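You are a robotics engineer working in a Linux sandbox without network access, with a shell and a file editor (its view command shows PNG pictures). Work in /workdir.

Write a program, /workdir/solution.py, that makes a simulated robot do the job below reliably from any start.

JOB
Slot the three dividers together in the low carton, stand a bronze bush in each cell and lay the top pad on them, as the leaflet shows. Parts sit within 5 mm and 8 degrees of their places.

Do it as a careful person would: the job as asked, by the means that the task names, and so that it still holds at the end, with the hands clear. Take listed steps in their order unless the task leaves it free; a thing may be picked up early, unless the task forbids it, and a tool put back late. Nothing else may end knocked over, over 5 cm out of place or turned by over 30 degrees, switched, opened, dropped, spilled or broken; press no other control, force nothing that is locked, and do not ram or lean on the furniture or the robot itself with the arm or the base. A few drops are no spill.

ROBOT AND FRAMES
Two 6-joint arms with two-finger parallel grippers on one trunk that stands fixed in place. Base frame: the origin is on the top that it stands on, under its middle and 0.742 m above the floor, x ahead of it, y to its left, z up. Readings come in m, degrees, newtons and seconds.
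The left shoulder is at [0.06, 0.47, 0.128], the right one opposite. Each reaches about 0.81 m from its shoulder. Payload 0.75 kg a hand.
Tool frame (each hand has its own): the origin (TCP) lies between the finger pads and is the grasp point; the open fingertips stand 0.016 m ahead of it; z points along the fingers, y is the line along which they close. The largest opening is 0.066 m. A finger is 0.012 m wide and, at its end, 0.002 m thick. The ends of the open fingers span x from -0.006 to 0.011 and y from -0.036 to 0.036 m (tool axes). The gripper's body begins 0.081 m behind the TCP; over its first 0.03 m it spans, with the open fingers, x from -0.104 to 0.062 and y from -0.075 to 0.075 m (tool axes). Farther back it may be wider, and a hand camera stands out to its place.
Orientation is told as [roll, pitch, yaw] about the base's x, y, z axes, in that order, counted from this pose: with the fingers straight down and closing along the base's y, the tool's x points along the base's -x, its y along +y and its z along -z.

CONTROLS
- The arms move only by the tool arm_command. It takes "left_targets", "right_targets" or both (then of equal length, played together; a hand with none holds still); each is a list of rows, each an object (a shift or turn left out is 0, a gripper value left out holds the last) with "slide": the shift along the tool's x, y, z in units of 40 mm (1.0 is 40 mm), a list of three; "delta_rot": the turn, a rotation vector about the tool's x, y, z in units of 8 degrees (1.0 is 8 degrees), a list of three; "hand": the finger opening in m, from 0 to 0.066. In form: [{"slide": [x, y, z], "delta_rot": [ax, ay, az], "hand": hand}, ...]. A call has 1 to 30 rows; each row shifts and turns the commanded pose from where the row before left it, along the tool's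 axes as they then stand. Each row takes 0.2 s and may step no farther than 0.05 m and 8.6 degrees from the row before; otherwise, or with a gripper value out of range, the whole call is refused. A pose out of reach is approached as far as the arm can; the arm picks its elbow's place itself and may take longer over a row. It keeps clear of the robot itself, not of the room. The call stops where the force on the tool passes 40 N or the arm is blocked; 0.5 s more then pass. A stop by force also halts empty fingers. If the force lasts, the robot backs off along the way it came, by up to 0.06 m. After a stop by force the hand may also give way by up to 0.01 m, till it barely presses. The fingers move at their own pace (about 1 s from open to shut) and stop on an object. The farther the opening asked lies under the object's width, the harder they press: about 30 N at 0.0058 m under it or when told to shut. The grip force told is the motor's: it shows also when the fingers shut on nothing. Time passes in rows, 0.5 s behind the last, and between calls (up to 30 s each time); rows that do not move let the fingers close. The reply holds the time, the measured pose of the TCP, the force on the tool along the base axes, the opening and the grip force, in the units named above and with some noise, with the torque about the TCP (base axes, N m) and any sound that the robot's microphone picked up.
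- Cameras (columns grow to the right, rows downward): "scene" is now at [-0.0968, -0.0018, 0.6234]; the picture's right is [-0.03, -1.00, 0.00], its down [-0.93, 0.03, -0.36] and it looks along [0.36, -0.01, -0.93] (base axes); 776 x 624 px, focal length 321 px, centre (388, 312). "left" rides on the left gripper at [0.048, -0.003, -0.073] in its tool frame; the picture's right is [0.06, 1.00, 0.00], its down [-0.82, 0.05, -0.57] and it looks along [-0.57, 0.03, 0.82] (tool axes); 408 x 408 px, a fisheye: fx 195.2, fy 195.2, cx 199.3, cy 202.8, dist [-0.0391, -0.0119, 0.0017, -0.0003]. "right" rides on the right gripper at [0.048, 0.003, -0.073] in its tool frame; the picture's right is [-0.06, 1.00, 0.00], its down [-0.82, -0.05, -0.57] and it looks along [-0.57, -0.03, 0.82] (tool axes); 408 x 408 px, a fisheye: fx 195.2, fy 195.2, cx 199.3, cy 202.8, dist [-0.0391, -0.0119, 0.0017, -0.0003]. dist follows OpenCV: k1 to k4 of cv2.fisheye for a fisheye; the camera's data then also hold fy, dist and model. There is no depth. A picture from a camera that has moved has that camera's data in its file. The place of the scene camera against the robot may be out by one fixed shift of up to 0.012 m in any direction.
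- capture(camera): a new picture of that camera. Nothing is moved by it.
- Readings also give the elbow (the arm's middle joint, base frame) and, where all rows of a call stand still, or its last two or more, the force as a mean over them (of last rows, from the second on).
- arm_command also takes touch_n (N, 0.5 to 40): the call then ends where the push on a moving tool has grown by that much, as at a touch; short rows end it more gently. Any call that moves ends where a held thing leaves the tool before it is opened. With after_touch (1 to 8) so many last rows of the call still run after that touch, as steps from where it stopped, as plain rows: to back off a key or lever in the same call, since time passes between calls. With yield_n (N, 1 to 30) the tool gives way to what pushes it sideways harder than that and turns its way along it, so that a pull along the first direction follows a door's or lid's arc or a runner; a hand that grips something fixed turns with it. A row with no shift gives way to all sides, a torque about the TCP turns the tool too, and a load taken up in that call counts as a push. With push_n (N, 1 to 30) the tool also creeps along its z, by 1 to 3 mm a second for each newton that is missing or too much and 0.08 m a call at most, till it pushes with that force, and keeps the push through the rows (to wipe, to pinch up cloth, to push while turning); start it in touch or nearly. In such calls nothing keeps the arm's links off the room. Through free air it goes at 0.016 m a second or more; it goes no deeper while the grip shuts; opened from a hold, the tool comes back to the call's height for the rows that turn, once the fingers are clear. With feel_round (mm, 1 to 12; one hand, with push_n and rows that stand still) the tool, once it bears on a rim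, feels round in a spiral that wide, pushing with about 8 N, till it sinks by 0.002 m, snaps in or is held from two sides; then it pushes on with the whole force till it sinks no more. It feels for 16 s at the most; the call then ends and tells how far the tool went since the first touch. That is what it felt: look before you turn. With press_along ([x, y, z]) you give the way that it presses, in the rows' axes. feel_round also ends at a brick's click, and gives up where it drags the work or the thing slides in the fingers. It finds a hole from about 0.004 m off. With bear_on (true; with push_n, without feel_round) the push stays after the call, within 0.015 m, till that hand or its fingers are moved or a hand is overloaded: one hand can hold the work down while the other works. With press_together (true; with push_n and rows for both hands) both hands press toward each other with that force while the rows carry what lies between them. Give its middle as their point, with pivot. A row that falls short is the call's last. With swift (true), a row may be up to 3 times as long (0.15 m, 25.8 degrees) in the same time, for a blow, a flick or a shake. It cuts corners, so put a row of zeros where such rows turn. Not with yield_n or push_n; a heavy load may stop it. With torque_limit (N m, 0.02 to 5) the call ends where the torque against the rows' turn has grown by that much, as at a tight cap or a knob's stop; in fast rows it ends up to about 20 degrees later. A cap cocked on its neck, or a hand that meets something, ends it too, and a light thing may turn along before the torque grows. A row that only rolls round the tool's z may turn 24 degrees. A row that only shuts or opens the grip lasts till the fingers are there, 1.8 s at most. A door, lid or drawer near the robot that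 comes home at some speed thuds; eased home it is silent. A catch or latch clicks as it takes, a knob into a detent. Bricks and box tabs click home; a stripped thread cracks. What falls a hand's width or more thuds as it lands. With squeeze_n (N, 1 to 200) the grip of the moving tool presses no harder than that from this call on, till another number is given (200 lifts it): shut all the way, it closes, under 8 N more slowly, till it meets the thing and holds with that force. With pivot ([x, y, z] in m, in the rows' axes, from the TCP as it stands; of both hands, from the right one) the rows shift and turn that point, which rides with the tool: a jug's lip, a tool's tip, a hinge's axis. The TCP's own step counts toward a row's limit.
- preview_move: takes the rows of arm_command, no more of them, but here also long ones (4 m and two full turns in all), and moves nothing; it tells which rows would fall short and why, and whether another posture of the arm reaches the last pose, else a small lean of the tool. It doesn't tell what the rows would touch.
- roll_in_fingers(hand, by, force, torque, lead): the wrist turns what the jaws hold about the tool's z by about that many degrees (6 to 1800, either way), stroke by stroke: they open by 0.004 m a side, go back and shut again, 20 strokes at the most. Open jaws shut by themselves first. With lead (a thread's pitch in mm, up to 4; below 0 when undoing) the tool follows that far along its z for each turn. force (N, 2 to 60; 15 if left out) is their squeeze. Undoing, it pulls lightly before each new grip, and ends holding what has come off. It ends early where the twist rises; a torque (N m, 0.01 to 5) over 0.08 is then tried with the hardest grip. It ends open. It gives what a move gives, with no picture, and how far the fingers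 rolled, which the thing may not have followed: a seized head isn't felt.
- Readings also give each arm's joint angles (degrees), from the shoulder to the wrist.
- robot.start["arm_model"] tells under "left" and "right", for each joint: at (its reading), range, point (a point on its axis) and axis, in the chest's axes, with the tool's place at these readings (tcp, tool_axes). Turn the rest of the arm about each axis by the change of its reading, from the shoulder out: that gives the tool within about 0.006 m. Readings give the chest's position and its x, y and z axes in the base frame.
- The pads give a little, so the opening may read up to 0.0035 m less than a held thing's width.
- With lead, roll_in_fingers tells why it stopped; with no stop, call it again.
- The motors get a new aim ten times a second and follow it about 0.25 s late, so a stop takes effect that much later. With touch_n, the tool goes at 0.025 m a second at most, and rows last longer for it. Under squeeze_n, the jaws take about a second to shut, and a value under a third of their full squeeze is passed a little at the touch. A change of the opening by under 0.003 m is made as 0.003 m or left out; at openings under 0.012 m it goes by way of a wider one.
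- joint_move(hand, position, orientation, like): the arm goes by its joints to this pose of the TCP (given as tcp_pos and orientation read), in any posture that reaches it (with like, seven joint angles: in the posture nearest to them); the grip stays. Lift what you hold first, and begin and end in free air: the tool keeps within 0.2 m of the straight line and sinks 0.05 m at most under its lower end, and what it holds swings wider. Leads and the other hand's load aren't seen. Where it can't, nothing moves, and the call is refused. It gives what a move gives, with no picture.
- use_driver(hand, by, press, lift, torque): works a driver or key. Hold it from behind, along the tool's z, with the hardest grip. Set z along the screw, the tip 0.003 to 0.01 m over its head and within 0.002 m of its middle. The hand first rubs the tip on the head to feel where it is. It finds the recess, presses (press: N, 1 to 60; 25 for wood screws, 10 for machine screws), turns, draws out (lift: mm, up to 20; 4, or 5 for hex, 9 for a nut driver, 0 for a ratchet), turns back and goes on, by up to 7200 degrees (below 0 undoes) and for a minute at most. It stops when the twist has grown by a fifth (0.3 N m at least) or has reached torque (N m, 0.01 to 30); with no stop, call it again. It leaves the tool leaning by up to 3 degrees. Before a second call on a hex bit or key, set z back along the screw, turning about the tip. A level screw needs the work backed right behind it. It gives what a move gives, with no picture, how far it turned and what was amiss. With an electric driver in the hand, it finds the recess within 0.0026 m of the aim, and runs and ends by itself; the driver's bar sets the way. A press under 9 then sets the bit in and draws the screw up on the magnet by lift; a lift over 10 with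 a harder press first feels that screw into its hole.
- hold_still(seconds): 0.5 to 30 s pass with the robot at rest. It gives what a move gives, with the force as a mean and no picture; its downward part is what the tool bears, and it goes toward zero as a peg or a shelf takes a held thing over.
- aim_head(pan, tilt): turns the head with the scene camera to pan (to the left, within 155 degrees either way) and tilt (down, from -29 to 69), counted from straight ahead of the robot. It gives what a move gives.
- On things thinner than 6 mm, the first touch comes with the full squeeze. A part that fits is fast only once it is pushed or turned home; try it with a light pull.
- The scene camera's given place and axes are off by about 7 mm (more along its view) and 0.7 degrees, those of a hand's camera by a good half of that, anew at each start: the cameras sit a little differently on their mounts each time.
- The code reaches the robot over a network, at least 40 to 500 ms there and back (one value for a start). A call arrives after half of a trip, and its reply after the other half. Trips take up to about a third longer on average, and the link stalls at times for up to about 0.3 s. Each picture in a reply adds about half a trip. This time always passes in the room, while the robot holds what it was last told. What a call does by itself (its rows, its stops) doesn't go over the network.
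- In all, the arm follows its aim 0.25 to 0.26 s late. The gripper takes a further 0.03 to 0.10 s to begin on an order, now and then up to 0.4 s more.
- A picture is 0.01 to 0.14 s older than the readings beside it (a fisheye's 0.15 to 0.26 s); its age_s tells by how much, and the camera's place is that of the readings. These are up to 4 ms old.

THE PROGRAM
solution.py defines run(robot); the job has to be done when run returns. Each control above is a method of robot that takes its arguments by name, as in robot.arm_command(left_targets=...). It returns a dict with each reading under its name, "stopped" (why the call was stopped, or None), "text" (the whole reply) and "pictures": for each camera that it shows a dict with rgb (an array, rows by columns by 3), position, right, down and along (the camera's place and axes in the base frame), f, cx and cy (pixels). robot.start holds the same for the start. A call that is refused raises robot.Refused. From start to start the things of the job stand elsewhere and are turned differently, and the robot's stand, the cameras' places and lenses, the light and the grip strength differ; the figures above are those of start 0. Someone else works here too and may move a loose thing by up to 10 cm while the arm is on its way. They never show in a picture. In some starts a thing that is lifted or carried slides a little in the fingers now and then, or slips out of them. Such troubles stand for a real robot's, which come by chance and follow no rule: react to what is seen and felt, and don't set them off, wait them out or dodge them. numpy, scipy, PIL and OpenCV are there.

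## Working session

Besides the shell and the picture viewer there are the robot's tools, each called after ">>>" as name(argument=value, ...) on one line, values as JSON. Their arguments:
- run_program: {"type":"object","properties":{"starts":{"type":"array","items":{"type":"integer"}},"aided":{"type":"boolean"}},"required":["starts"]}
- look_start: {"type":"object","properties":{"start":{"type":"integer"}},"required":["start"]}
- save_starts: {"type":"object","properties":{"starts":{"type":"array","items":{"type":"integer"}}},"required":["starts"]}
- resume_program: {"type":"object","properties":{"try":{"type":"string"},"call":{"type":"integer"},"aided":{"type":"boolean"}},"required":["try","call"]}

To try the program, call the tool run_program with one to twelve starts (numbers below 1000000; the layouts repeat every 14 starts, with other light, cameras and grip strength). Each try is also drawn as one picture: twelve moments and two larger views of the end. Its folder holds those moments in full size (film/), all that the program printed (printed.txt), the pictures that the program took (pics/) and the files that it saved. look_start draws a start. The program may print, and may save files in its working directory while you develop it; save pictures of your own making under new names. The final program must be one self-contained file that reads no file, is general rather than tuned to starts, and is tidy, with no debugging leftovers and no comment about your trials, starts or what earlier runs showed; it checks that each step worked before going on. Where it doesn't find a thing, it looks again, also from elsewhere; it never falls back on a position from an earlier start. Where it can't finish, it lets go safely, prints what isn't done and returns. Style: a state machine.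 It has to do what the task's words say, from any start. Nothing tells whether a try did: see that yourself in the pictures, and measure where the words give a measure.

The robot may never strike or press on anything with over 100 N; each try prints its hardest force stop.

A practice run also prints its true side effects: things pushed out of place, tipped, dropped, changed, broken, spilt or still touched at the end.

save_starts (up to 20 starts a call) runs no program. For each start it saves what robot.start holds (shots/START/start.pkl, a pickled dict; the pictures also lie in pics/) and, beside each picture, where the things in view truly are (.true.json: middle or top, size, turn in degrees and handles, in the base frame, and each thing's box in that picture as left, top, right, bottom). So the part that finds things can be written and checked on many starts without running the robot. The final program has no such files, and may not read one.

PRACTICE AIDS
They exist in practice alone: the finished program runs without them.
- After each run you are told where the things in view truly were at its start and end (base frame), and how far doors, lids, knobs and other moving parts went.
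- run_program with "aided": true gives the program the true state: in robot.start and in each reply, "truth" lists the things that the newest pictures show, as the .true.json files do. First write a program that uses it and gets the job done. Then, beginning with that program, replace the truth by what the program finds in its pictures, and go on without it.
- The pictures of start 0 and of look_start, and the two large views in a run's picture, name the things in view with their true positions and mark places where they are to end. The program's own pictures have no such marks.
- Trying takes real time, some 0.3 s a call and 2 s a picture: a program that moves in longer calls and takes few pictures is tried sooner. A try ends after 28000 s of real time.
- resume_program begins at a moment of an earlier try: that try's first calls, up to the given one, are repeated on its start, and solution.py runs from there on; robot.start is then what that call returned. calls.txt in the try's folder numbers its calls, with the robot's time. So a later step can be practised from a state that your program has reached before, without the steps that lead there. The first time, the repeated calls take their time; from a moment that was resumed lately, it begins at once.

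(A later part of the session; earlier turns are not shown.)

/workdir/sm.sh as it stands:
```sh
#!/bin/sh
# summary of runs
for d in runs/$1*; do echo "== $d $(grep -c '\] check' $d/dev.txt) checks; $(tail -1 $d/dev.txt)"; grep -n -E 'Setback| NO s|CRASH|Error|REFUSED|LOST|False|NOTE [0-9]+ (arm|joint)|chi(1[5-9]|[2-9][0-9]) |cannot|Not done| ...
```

```bash
cd /workdir && ls && ls runs | tail -12 && ./sm.sh 020 && wc -l src/*.py
```

```text
cal.pkl
cal2.pkl
dev.py
ed.py
ex1.py
hd.py
hv2.pkl
lg.sh
mk.sh
mont.py
mounts.pkl
old_b_kin.py
pics
poses.pkl
runs
sf.py
shots
sim.py
sm.sh
solution.py
src
src_006
src_012
src_018
start0
survey.py
t1.py
t10.py
t11.py
t12.py
t13.py
t14.py
t15.py
t16.py
t17.py
t18.py
t19.py
t2.py
t20.py
t21.py
t22.py
t23.py
t3.py
t30.py
t31.py
t32.py
t33.py
t34.py
t35.py
t36.py
t37.py
t38.py
t39.py
t4.py
t5.py
t6.py
t7.py
t8.py
t9.py
v
018_start156
018_start157
019_start147
019_start150
019_start155
019_start158
020_start147
020_start150
020_start155
020_start158
020_start159
020_start160
== runs/020_start147 16 checks; cpu 273
76:   LOST ['divider holder', 'short divider', 'short divider']
440:Setback: the bush did not go home.
697:   settle 9 False [0.2 1.7 3.9] 0.9
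717:   settle 9 False [0.  1.5 3.5] 0.6
723:   NOTE 974 arm_command stopped in row 9 (right hand): the held thing left the tool; the commanded pose is now the measured one
724:Setback: the right arm did not get there: stopped in row 9 (right hand): the held thing left the tool; the commanded pose is now the measured one.
727:   LOST ['bush']
733:   f406 right short divider@carton ok s0.70 n33 chi17 -0.6 -0.7 0.0 -0.2 1.6 -2.8
829:   f456 left bush@carton NO s0.62 n20 chi1 -0.9 0.4 0.1 -0.2 -0.2 -0.0
1019:   f559 left top pad@table ok s0.91 n96 chi15 -0.3 0.2 2.3 -0.0 0.1 0.4
1056:Done: the dividers, the bushes and the top pad are in the carton.
== runs/020_start150 10 checks; cpu 186
42:   f29 left long divider@left ok s0.72 n94 chi17 -0.0 -1.4 0.1 -1.8 -0.3 -0.1
306:   f180 left bush@carton NO s0.61 n22 chi0 -0.0 -0.5 0.1 0.1 -0.1 -0.0
450:   f249 left bush@carton NO s0.63 n17 chi1 0.9 -0.5 -0.1 -0.1 0.2 -0.0
508:   settle 9 False [ 1.8 -1.3 -0.1] 0.9
630:   LOST ['top pad', 'bush']
703:   f333 right top pad@table ok s0.89 n95 chi15 -2.1 -1.6 2.1 0.1 -0.1 0.1
740:Done: the dividers, the bushes and the top pad are in the carton.
== runs/020_start155 10 checks; cpu 172
128:   LOST ['divider holder', 'short divider']
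468:   LOST ['bush']
645:Done: the dividers, the bushes and the top pad are in the carton.
== runs/020_start158 13 checks; cpu 177
27:   LOST ['top pad']
72:   f49 left long divider@carton NO s0.65 n36 chi0 0.1 0.1 0.0 0.1 -0.1 -0.0
199:   LOST ['bush']
222:   f137 left carton@table NO s0.69 n155 chi41 2.0 0.5 -0.1 -0.1 0.1 0.1
231:   f142 left carton@table ok s0.76 n174 chi22 -1.6 -0.2 0.4 -0.1 0.1 0.1
291:   f175 left bush@table ok s0.85 n121 chi15 1.6 0.5 0.2 -0.1 -0.2 0.0
492:   LOST ['bush']
535:   f298 left bush@carton NO s0.61 n25 chi0 -0.6 0.4 -0.1 -0.1 -0.2 -0.0
600:Setback: the bush did not go home.
770:Done: the dividers, the bushes and the top pad are in the carton.
== runs/020_start159 11 checks; cpu 170
197:   LOST ['bush']
241:   f147 right bush@carton NO s0.61 n20 chi0 0.4 -0.1 -0.0 -0.2 0.1 0.0
473:   f266 left bush@carton NO s0.61 n20 chi1 1.1 0.4 0.0 -0.4 0.3 0.0
475:   f268 left short divider@carton NO s0.61 n15 chi1 -0.0 -0.3 0.2 0.1 0.0 -0.2
637:   f349 left top pad@table ok s0.88 n100 chi16 -0.2 -0.6 2.1 0.1 -0.2 1.1
674:Done: the dividers, the bushes and the top pad are in the carton.
== runs/020_start160 13 checks; cpu 187
27:   LOST ['top pad']
115:   f75 right carton@table ok s0.67 n158 chi18 -1.0 0.3 0.5 -0.1 0.3 -0.5
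234:   f143 left carton@table NO s0.71 n212 chi56 -1.3 -1.3 1.2 0.3 0.2 0.8
292:   settle 9 False [0.6 1.6 5.1] 0.6
440:   f250 left short divider@carton NO s0.64 n16 chi0 0.0 0.1 0.1 -0.0 -0.0 -0.0
603:   f333 right short divider@carton NO s0.61 n13 chi1 -0.0 0.2 0.3 -0.1 -0.2 3.8
683:   f374 left top pad@table ok s0.89 n97 chi18 -0.5 -3.1 2.4 0.2 -0.3 -0.1
720:Done: the dividers, the bushes and the top pad are in the carton.
    85 src/a_geom.py
    75 src/b_kin.py
   119 src/c_pic.py
   201 src/d_shapes.py
   222 src/e_fit.py
    96 src/f_clear.py
    98 src/g_find.py
   164 src/g_locate.py
    81 src/h_frames.py
   196 src/i_arm.py
   336 src/j_bench.py
   200 src/k_plan.py
   504 src/l_job.py
    31 src/x_cal.py
    12 src/x_drops.py
    24 src/x_ik.py
    33 src/x_inject.py
    29 src/x_pos.py
    24 src/x_prev.py
    20 src/x_simple.py
   110 src/z_dev.py
  2660 total
```

```bash
cd /workdir && cat src/l_job.py
```

```text
# --------------------------------------------------------------------------
# The job, as a state machine: each state returns the next one
# --------------------------------------------------------------------------

MOVED = doubt((4, 4, 0.1), (0.1, 0.1, 10))
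GRIPPED = doubt((0.8, 0.2, 0.8), (0.4, 1.5, 0.4))
SET_DOWN = doubt((1.5, 1.5, 0.5), (1.0, 1.0, 1.5))
# How far from its seat a part is left alone, counts as packed, and can be set right without drawing it out.
NEAT, PACKED, NEAR = (3 * MM, 3 * DEG), (4.5 * MM, 7 * DEG), (9 * MM, 25 * DEG)
# Turned by so much, a divider passes the carton's rim with room to spare.
TWISTS = {LONG_DIVIDER: 20 * DEG, SHORT_DIVIDER: 26 * DEG, BUSH: 0, PAD: 0}
# How long to go on with one grip, and how long without getting one more part packed.
MOST_ATTEMPTS = 5
MOST_SETBACKS = 14
MOST_STEPS = 120


class Job:
    """set_up -> gauge -> survey -> choose -> pick -> carry -> enter -> insert -> release -> check -> survey ...

    survey leads to hunt where a thing is lost.  carry leads to hand_over or lay_aside where the thing cannot
    be seated as it is held.  Any setback leads to recover.  The last state is finish or give_up."""

    def __init__(self, robot):
        self.bench = Bench(robot)
        self.arm = self.watcher = self.thing = self.hold = self.guise = self.seat = None
        self.holds, self.spots, self.tried, self.righted, self.righting = {}, [], [], [], False
        self.steps = self.setbacks = self.attempts = self.most_packed = 0

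    def run(self):
        state = self.set_up
        while state:
            self.steps += 1
            if self.steps > MOST_STEPS or self.setbacks > MOST_SETBACKS:
                state = self.give_up
            try:
                state = state()
            except Hindered as setback:
                print(f"Setback: {setback}.")
                self.setbacks += 1
                state = self.recover

    # ---- States: finding things

    def set_up(self):
        """Finds the leaflet, clears the view, and finds how each hand's camera sits."""
        bench = self.bench
        bench.call("aim_head", pan=HEAD_AIMS[-1][0], tilt=HEAD_AIMS[-1][1])
        view = bench.look()
        bench.leaflet = find_leaflet(view.picture, view.camera.pose, 0)
        bench.park()
        for arm in bench.arms:
            shots = []
            for width in (25 * MM, FULLY_OPEN):
                arm.open(width)
                shots.append((bench.look(arm).picture, arm.width))
            arm.camera.local, trust = locate_camera_on_hand(arm.camera.local, shots)
        return self.gauge

    def gauge(self):
        """Finds the things, and learns each arm's faults from views of the carton."""
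        bench = self.bench
        bench.park()
        bench.search(bench.look())
        if bench.lost():
            bench.search_elsewhere()
        if not bench.carton.parent:
            raise Hindered("the carton is not to be seen")
        views = bench.look_round(apply(bench.carton.pose, CARTON_HEIGHT * Z), GAUGING_VIEWS)
        if sum(bench.measure(view, bench.carton) for view in views) < 3:
            bench.carton.lose()
            raise Hindered("the hands' cameras do not show the carton")
        places = [thing.local[:3, 3] * (1, 1, 0) for thing in bench.borne_by(bench.table)]
        self.spots = [(a + b) / 2 for a, b in itertools.combinations_with_replacement(places, 2)]
        return self.survey

    def survey(self):
        bench = self.bench
        bench.park()
        self.watcher = None
        view = bench.look()
        bench.take_stock(view)
        if self.setbacks < 2:
            bench.search(view)
        return self.hunt if bench.lost() else self.choose

    def hunt(self):
        bench = self.bench
        for spot in bench.likely_spots():
            if bench.lost():
                bench.hunt(spot)
        if bench.lost():
            bench.search_elsewhere()
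        return self.choose

    # ---- States: taking a thing

    def choose(self):
        """Chooses the next thing, an arm and a hold, and goes there."""
        bench, left = self.bench, self.left()
        askew = [thing for thing in bench.parts
                 if self.sits(thing, NEAR) and not self.sits(thing, NEAT) and self.righted.count(thing) < 2]
        self.righting = self.approach(self.options(askew, SEATING_HOLDS), 0)
        if self.righting:
            self.righted.append(self.thing)
            return self.pick
        if not left:
            return self.finish
        things = [thing for thing in left if thing.parent is bench.carton]
        if not things:
            things = [thing for thing in left if thing.shape is left[0].shape and thing in bench.located()]
        if not things:
            self.setbacks += MOST_SETBACKS // 3
            raise Hindered(f"the {left[0].name} is nowhere to be found")
        usual = list(self.options(things, USUAL_HOLDS))
        if self.approach([option for option in usual if option[0] < SNAG_COST / 2], 4 * MM):
            return self.pick
        neighbours = [thing for thing in left if thing.parent and thing not in things
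                      and any(touching(thing, other) for other in things)]
        options = usual + list(self.options(things, MAKESHIFT_HOLDS))
        options += [(cost + SNAG_COST / 2, *rest) for cost, *rest in self.options(neighbours, ALL_HOLDS)]
        if self.approach(options, 4 * MM) or self.approach(options, 0):
            return self.pick
        things[0].lose()
        self.setbacks += MOST_SETBACKS // 4
        raise Hindered(f"the {things[0].name} cannot be taken as it lies")

    def approach(self, options, margin):
        """Adopts the best option that keeps the hand a margin off the arm's base, and goes before its thing."""
        for self.arm, self.thing, self.hold, self.guise in by_ease(options)[:50]:
            T = self.off_thing(0)
            inward = margin * unit(SHOULDER[self.arm.side] * (1, 1, 0) - T[:3, 3])
            way_in = [self.off_thing(back * MM) for back in (70, 45, 20, -2)]
            if self.bench.try_travel(self.arm, way_in + [shifted(T, inward + Z * z * MM) for z in (0, 40, 75)]):
                self.tried.append(T)
                self.attempts = 0
                return True
        return False

    def pick(self):
        """Closes in on the thing under the hand's camera, grips it, and takes it from what bore it."""
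        bench, arm, thing, hold, giver = self.bench, self.arm, self.thing, self.hold, self.thing.parent
        self.eye(first=True)
        arm.glide(self.off_thing(35 * MM))
        self.eye()
        arm.open(hold.opening)
        arm.settle(self.off_thing(28 * MM), hold.pinch, 2 * MM, 4 * MM, 2 * DEG)
        arm.glide(self.off_thing(4 * MM + 2 * hold.graze), 5 * MM)
        self.eye()
        if hold.graze:
            arm.settle(self.off_thing(7 * MM), hold.pinch, 0.7 * MM, 2 * MM)
        arm.settle(self.off_thing(0), hold.pinch, 1 * MM, 1.2 * MM)
        arm.shut(hold.squeeze)
        if not hold.fits(arm.width):
            if giver not in bench.arms:
                thing.lose()
            raise Hindered(f"the fingers missed the {thing.name}")
        thing.put(arm, hold.squared(inv(arm.pose) @ thing.pose @ self.guise), GRIPPED)
        self.holds[arm] = hold
        if self.righting:
            seats = [guise for seat in SEATS[thing.shape] for guise in guises(thing.shape, giver.pose @ seat)]
            self.seat = inv(giver.pose) @ min(seats, key=lambda T: norm(offset(T, thing.pose) / doubt(1, 1)))
            return self.insert
        if giver in bench.arms:
            giver.let_go()
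            giver.withdraw(-STAND_OFF * giver.pose[:3, 2])
            bench.send_home(giver)
        else:
            self.lift_from(giver)
        return self.carry

    def lift_from(self, base):
        """Lifts the thing, and puts it back if the holder or the carton comes along."""
        bench, arm, start = self.bench, self.arm, self.arm.pose
        for height in (25 * MM, 50 * MM):
            arm.withdraw(height * Z)
            if base is not bench.table and not bench.measure(bench.look(arm), base, 3 * JOSTLED, True, 0.45):
                arm.glide(start, 4 * MM)
                arm.let_go()
                self.thing.lose()
                raise Hindered(f"the {self.thing.name} is jammed in the {base.name}")

    def carry(self):
        bench, arm, thing = self.bench, self.arm, self.thing
        self.attempts, self.righting = self.attempts + 1, False
        if self.attempts > MOST_ATTEMPTS or not self.may_go_in(thing.shape):
            return self.lay_aside
        self.watch(SLID)
        seat = self.free_seat(thing.shape)
        room = bench.room(arm)
        for guise, in by_ease(ways_to_seat(room, thing.shape, bench.carton.pose @ seat, thing.local, self.holds[arm].width)):
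            self.seat = seat @ guise
            if bench.try_travel(arm, [self.over_seat(self.rim() + height, 1) for height in (18 * MM, -6 * MM)]):
                self.post_watcher()
                return self.enter
        return self.lay_aside if thing.shape is BUSH else self.hand_over

    def hand_over(self):
        """Holds a sheet out to the other hand, and brings that hand before it."""
        bench, giver, thing = self.bench, self.arm, self.thing
        taker, shape = bench.other(giver), thing.shape
        giving, taking = bench.room(giver), bench.room(taker, [thing])
        giving.other_arm = taking.other_arm = ARM_BASES * (1, 1, 0, 0)
        taker.open(FULLY_OPEN)
        shares = ways_to_share(shape, thing.local, giver.opening, ALL_HOLDS[shape])
        shares = by_ease((cost + self.prospect(taking, shape, hold), hold, *rest) for cost, hold, *rest in shares)
        for self.hold, self.guise, between in shares[:8]:
            for T, in by_ease(ways_to_meet(giving, taking, between, giver.opening))[:2]:
                if (bench.try_travel(giver, [T, T @ pose(-STAND_OFF * Z)])
                        and bench.try_travel(taker, [self.off_thing(back * MM) for back in (70, 35, -3)])):
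                    self.watch(SLID)
                    self.arm = taker
                    return self.pick
        raise Hindered(f"the {thing.name} cannot change hands as it is held")

    def lay_aside(self):
        """Lays the held thing on a free spot of the table."""
        bench, arm, thing = self.bench, self.arm, self.thing

        def over_place(height):
            return bench.table.pose @ shifted(place, Z * height) @ inv(thing.local)

        for place in self.resting_places():
            if bench.try_travel(arm, [over_place(50 * MM), over_place(0)]):
                break
        else:
            if thing.shape is BUSH:
                raise Hindered(f"there is no room to lay the {thing.name} down")
            return self.hand_over
        arm.glide(over_place(8 * MM))
        self.watch(SLID)
        for height in (4 * MM, 1.5 * MM, -0.5 * MM):
            arm.glide(over_place(height), 2 * MM)
        arm.let_go()
        thing.put(bench.table, place, MOVED / 2)
        arm.withdraw(STAND_OFF * Z)
        return self.survey

    # ---- States: putting a thing into the carton

    def enter(self):
        """Brings the thing's foot past the carton's rim."""
        rim = self.rim()
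        self.watch(SLID, carton=True)
        self.lower(rim + 18 * MM, rim + 7 * MM, 1)
        self.watch(SLID / 3, carton=True)
        self.arm.settle(self.over_seat(rim + 3.5 * MM, 1), self.foot(), 1.2 * MM, 2 * MM, 1 * DEG)
        self.lower(rim + 3.5 * MM, rim - 5 * MM, 1)
        return self.insert

    def insert(self):
        """Squares the thing and lowers it home; a bush goes as far as the fingers can follow."""
        bench, arm, thing = self.bench, self.arm, self.thing
        end = -1 * MM
        if thing.shape is BUSH:
            end = release_height(bench.room(arm), self.over_seat(0), self.holds[arm].width)
        start = end + 3 * MM if self.righting else self.rim() - 7 * MM
        if thing.shape is not PAD or self.righting:
            arm.glide(self.over_seat(start + 1.5 * MM), 3 * MM)
            self.watch(SLID / 2, carton=True)
            arm.settle(self.over_seat(start), self.foot(), 0.9 * MM, 2 * MM, 1 * DEG)
        self.lower(start, end)
        self.watch(SLID / 2, carton=True)
        if not alike(thing.shape, self.over_seat(max(end, 0)) @ thing.local, thing.pose, 4 * MM, 5 * DEG):
            raise Hindered(f"the {thing.name} did not go home")
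        return self.release

    def release(self):
        arm, thing = self.arm, self.thing
        arm.open(self.holds[arm].width + SLACK)
        thing.put(self.bench.carton, self.seat, SET_DOWN)
        if thing.shape is not BUSH:
            arm.open(20 * MM)
        arm.withdraw(60 * MM * Z)
        arm.open(FULLY_OPEN)
        return self.check

    def check(self):
        """Looks whether the thing and the dividers stand as they should."""
        bench, thing, seen = self.bench, self.thing, False
        for arm in filter(None, (self.watcher, self.arm)):
            view = bench.look(arm)
            bench.measure(view, bench.carton, JOSTLED / 2)
            seen = bench.measure(view, thing, support=0.65)
            if thing is not bench.pad:
                bench.inspect(view)
        if not seen:
            thing.lose()
        if not self.sits(thing, PACKED):
            raise Hindered(f"the {thing.name} is not in its place")
        packed = len(bench.parts) - len(self.left())
        if packed > self.most_packed:
            self.most_packed, self.steps, self.setbacks, self.tried, self.righted = packed, 0, 0, [], []
        return self.survey

    # ---- States: after a setback, and at the end

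    def recover(self):
        """Notes what has left the fingers, and frees both hands."""
        bench = self.bench
        bench.call("hold_still", seconds=1)
        for arm in bench.arms:
            for thing in bench.borne_by(arm):
                if not self.holds[arm].fits(arm.width):
                    thing.lose()
        for arm in sorted(bench.arms, key=lambda arm: len(bench.borne_by(arm))):
            if not bench.borne_by(arm):
                arm.let_go()
                if norm(arm.pose[:3, 3] - bench.other(arm).pose[:3, 3]) < 0.08 and arm is not self.watcher:
                    arm.withdraw(-50 * MM * arm.pose[:3, 2])
            arm.rise(0.135)
            if not arm.aim_known:
                arm.renew_aim()
        self.watcher = None
        if self.thing and self.thing.parent in bench.arms:
            self.arm = self.thing.parent
            bench.send_home(bench.other(self.arm))
            return self.carry
        return self.survey if self.spots else self.set_up

    def finish(self):
        print("Done: the dividers, the bushes and the top pad are in the carton.")

    def give_up(self):
        """Sets down what is held, clears the hands, and tells what is left."""
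        for step in (self.set_down, self.bench.park):
            try:
                step()
            except Hindered as setback:
                print(f"Setback: {setback}.")
        print("Not done, still to be packed:", ", ".join(thing.name for thing in self.left()) + ".")

    def set_down(self):
        for arm in self.bench.arms:
            for thing in self.bench.borne_by(arm):
                room = self.bench.room(arm)
                for _ in range(12):
                    gap = room.gap(arm.q, arm.width, loaded=True)
                    if gap > 1.5 * MM:
                        arm.glide(shifted(arm.pose, -gap * Z), 5 * MM)
                arm.let_go()
                thing.lose()
                arm.rise(0.135)

    # ---- What is to be done

    def sits(self, thing, leeway):
        return thing.parent is self.bench.carton and any(
            alike(thing.shape, seat, thing.local, *leeway) for seat in SEATS[thing.shape])

    def left(self):
        """The parts that are not packed, in their order.  None counts as packed before those that go in earlier."""
        left = []
        for thing in self.bench.parts:
            if not self.sits(thing, PACKED) or (left and thing.shape is not left[0].shape):
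                left.append(thing)
        return left

    def may_go_in(self, shape):
        """Whether it is the turn of this shape, and nothing lies amiss in the carton."""
        left = self.left()
        return shape is left[0].shape and all(thing.parent is not self.bench.carton for thing in left)

    def free_seat(self, shape):
        left = self.left()
        taken = [thing.local for thing in self.bench.parts if thing.shape is shape and thing not in left]
        return min(SEATS[shape], key=lambda T: any(norm(T[:2, 3] - U[:2, 3]) < 15 * MM for U in taken))

    def options(self, things, holds):
        """Values: an arm, one of the things, a hold and a guise.  What has been tried in vain costs more."""
        for arm in self.bench.arms:
            prospects = {}
            for thing in things:
                room = self.bench.room(arm, [thing])
                for hold in holds[thing.shape]:
                    for cost, guise in ways_to_take(room, thing.shape, thing.pose, hold):
                        if hold not in prospects:
                            prospects[hold] = self.prospect(room, thing.shape, hold)
                        tool = thing.pose @ guise @ inv(hold.met)
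                        cost += 2 * sum(np.abs(offset(tool, T) / doubt(8, 12)).max() < 1 for T in self.tried)
                        yield cost + prospects[hold], arm, thing, hold, guise

    def prospect(self, room, shape, hold):
        """What it will cost to get a shape into its seat from a hold."""
        seat = self.bench.carton.pose @ self.free_seat(shape)
        cost = least(ways_to_seat(room, shape, seat, hold.local, hold.width))
        if cost < math.inf:
            return cost
        if shape is BUSH:
            return REGRIP_COST
        return REGRIP_COST + min(REGRIP_COST, least(ways_to_share(shape, hold.local, hold.opening, SEATING_HOLDS[shape])))

    def resting_places(self):
        """Yields poses on the table from which the held thing can be taken anew: a bush on end if it can be."""
        bench, thing, table = self.bench, self.thing, self.bench.table.pose
        stances = [(ON_ITS_SIDE if thing.shape is BUSH else UPRIGHT, USUAL_HOLDS[thing.shape][0])]
        stances = [(ON_END, BY_THE_WALL)] * (thing.shape is BUSH) + stances
        takers = [(self.prospect(room, thing.shape, stances[0][1]), room) for room in map(bench.room, bench.arms)]
        spots = sorted(apply(table, self.spots),
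                       key=lambda spot: norm(spot - centre_of(thing)) + norm(spot - centre_of(bench.carton)))
        for stance, hold in stances:
            ways = ways_to_lay(bench.room(self.arm), thing.local, stance, spots, takers, hold)
            for T, in by_ease(itertools.islice(ways, 40))[:16]:
                yield inv(table) @ T

    # ---- Looking at the thing at hand

    def eye(self, first=False):
        """Measures the thing that the hand is closing in on."""
        bench, thing, play = self.bench, self.thing, MOVED if first else JOSTLED
        view = bench.look(self.arm)
        if thing.parent in bench.arms:
            if not bench.track(view, thing) and first:
                raise Hindered(f"the {thing.name} is not seen in the other hand")
            return
        if thing.parent is bench.carton:
            bench.measure(view, bench.carton)
            sought = [(thing, IN_GROOVE * first)]
        elif thing.parent is bench.holder:
            sought = [(bench.holder, play), (thing, IN_GROOVE * first)]
        else:
            sought = [(thing, play)]
        for each, leeway in sought:
            if not bench.measure(view, each, leeway, whole=True, support=0.5 if first else 0.35):
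                each.lose()
                raise Hindered(f"the {each.name} is no longer where it was")

    def watch(self, play, carton=False):
        """Measures how the thing sits in the fingers, and where the carton is."""
        bench, thing = self.bench, self.thing
        thing.loosen(play)
        seen = {thing: [], bench.carton: []}
        for arm in filter(None, (self.watcher, self.arm)):
            view = bench.look(arm)
            if carton and bench.in_sight(view, bench.carton):
                seen[bench.carton].append(any(bench.measure(view, bench.carton, more * JOSTLED) for more in (0, 4)))
                if self.attempts > 1 and thing.shape is BUSH:
                    bench.inspect(view)
            if bench.in_sight(view, thing):
                seen[thing].append(bench.track(view, thing))
        for each, verdicts in seen.items():
            if verdicts and not any(verdicts):
                raise Hindered(f"the {each.name} is not seen where it should be")

    def post_watcher(self):
        """Brings the free hand's camera to where it sees the face of the held sheet and the carton."""
        bench, watcher = self.bench, self.bench.other(self.arm)
        room, spot = bench.room(watcher), apply(bench.carton.pose, CARTON_HEIGHT * Z)
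        seated = carried(self.over_seat(0), HAND_BALLS)
        room.other_arm = np.r_[room.other_arm, seated, seated + (0, 0, 0.04, 0), seated + (0, 0, 0.08, 0)]
        face = (self.over_seat(0, 0.6) @ self.thing.local)[:3, 1]
        poses = [viewpoint(watcher, spot, heading(face) + azimuth * DEG, 40 * DEG, distance, -0.3)
                 for azimuth in (-40, -20, 0, 20, 40, 140, 160, 180, 200, 220) for distance in (0.22, 0.25, 0.28)]
        watcher.open(FULLY_OPEN)
        for T, in by_ease((effort(room, T, FULLY_OPEN, 0) + 5 * norm(T[:3, 3] - spot), T) for T in poses):
            if bench.try_travel(watcher, [T]):
                self.watcher = watcher
                return

    # ---- Poses on the way

    def lower(self, start, end, slack=0):
        """Lowers the thing in short steps, and stops where it does not follow."""
        for height in np.linspace(start, end, math.ceil((start - end) / (4.5 * MM)) + 1)[1:]:
            T = self.over_seat(height, slack)
            for _ in range(3):
                self.arm.glide(T, 2.5 * MM)
                if self.arm.miss(T, self.foot())[2] < 3.2 * MM or height < 0:
                    break
            else:
                raise Hindered(f"the {self.thing.name} caught on an edge")

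    def foot(self):
        return apply(self.thing.local, -Z * BUSH_LENGTH / 2 * (self.thing.shape is BUSH))

    def rim(self):
        """How high over its seat the held thing clears the carton's rim."""
        return CARTON_HEIGHT - CARTON_FLOOR - BUSH_LENGTH * (self.thing.shape is PAD)

    def off_thing(self, back):
        """The tool's pose so far short of taking the thing."""
        T = self.thing.pose @ self.guise @ inv(self.hold.met)
        return shifted(T, back * (-T[:3, 2] if self.thing.parent in self.bench.arms else way_out(T)))

    def over_seat(self, height, slack=0):
        """The tool's pose with the held thing so high over its seat; with slack, kept off the rim."""
        bench, shape, spot = self.bench, self.thing.shape, self.seat[:3, 3]
        shift = Z * height
        if shape is SHORT_DIVIDER:
            slots = apply(bench.long_divider.local, [(x, 0, 36 * MM) for x in (-SLOT_X, SLOT_X)])
            shift += min(slots - spot, key=norm) * (1, 0.5, 0)
        elif shape is BUSH:
            walls = [(CARTON, np.eye(4))] + [(divider.shape, divider.local) for divider in bench.dividers]
            room = Group(walls).hit(spot + 15 * MM * Z, np.array([X, Y, -X, -Y]))[0]
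            shift[:2] = np.clip((room[:2] - room[2:]) / 2, -3 * MM, 3 * MM)
            shift[:2] += np.sign(spot[:2].round(3)) * (0.6 - 2.6 * slack) * MM
        seat = shifted(self.seat, shift) @ flat_pose(0, 0, 0, slack * TWISTS[shape])
        return bench.carton.pose @ seat @ inv(self.thing.local)


def run(robot):
    Job(robot).run()
```

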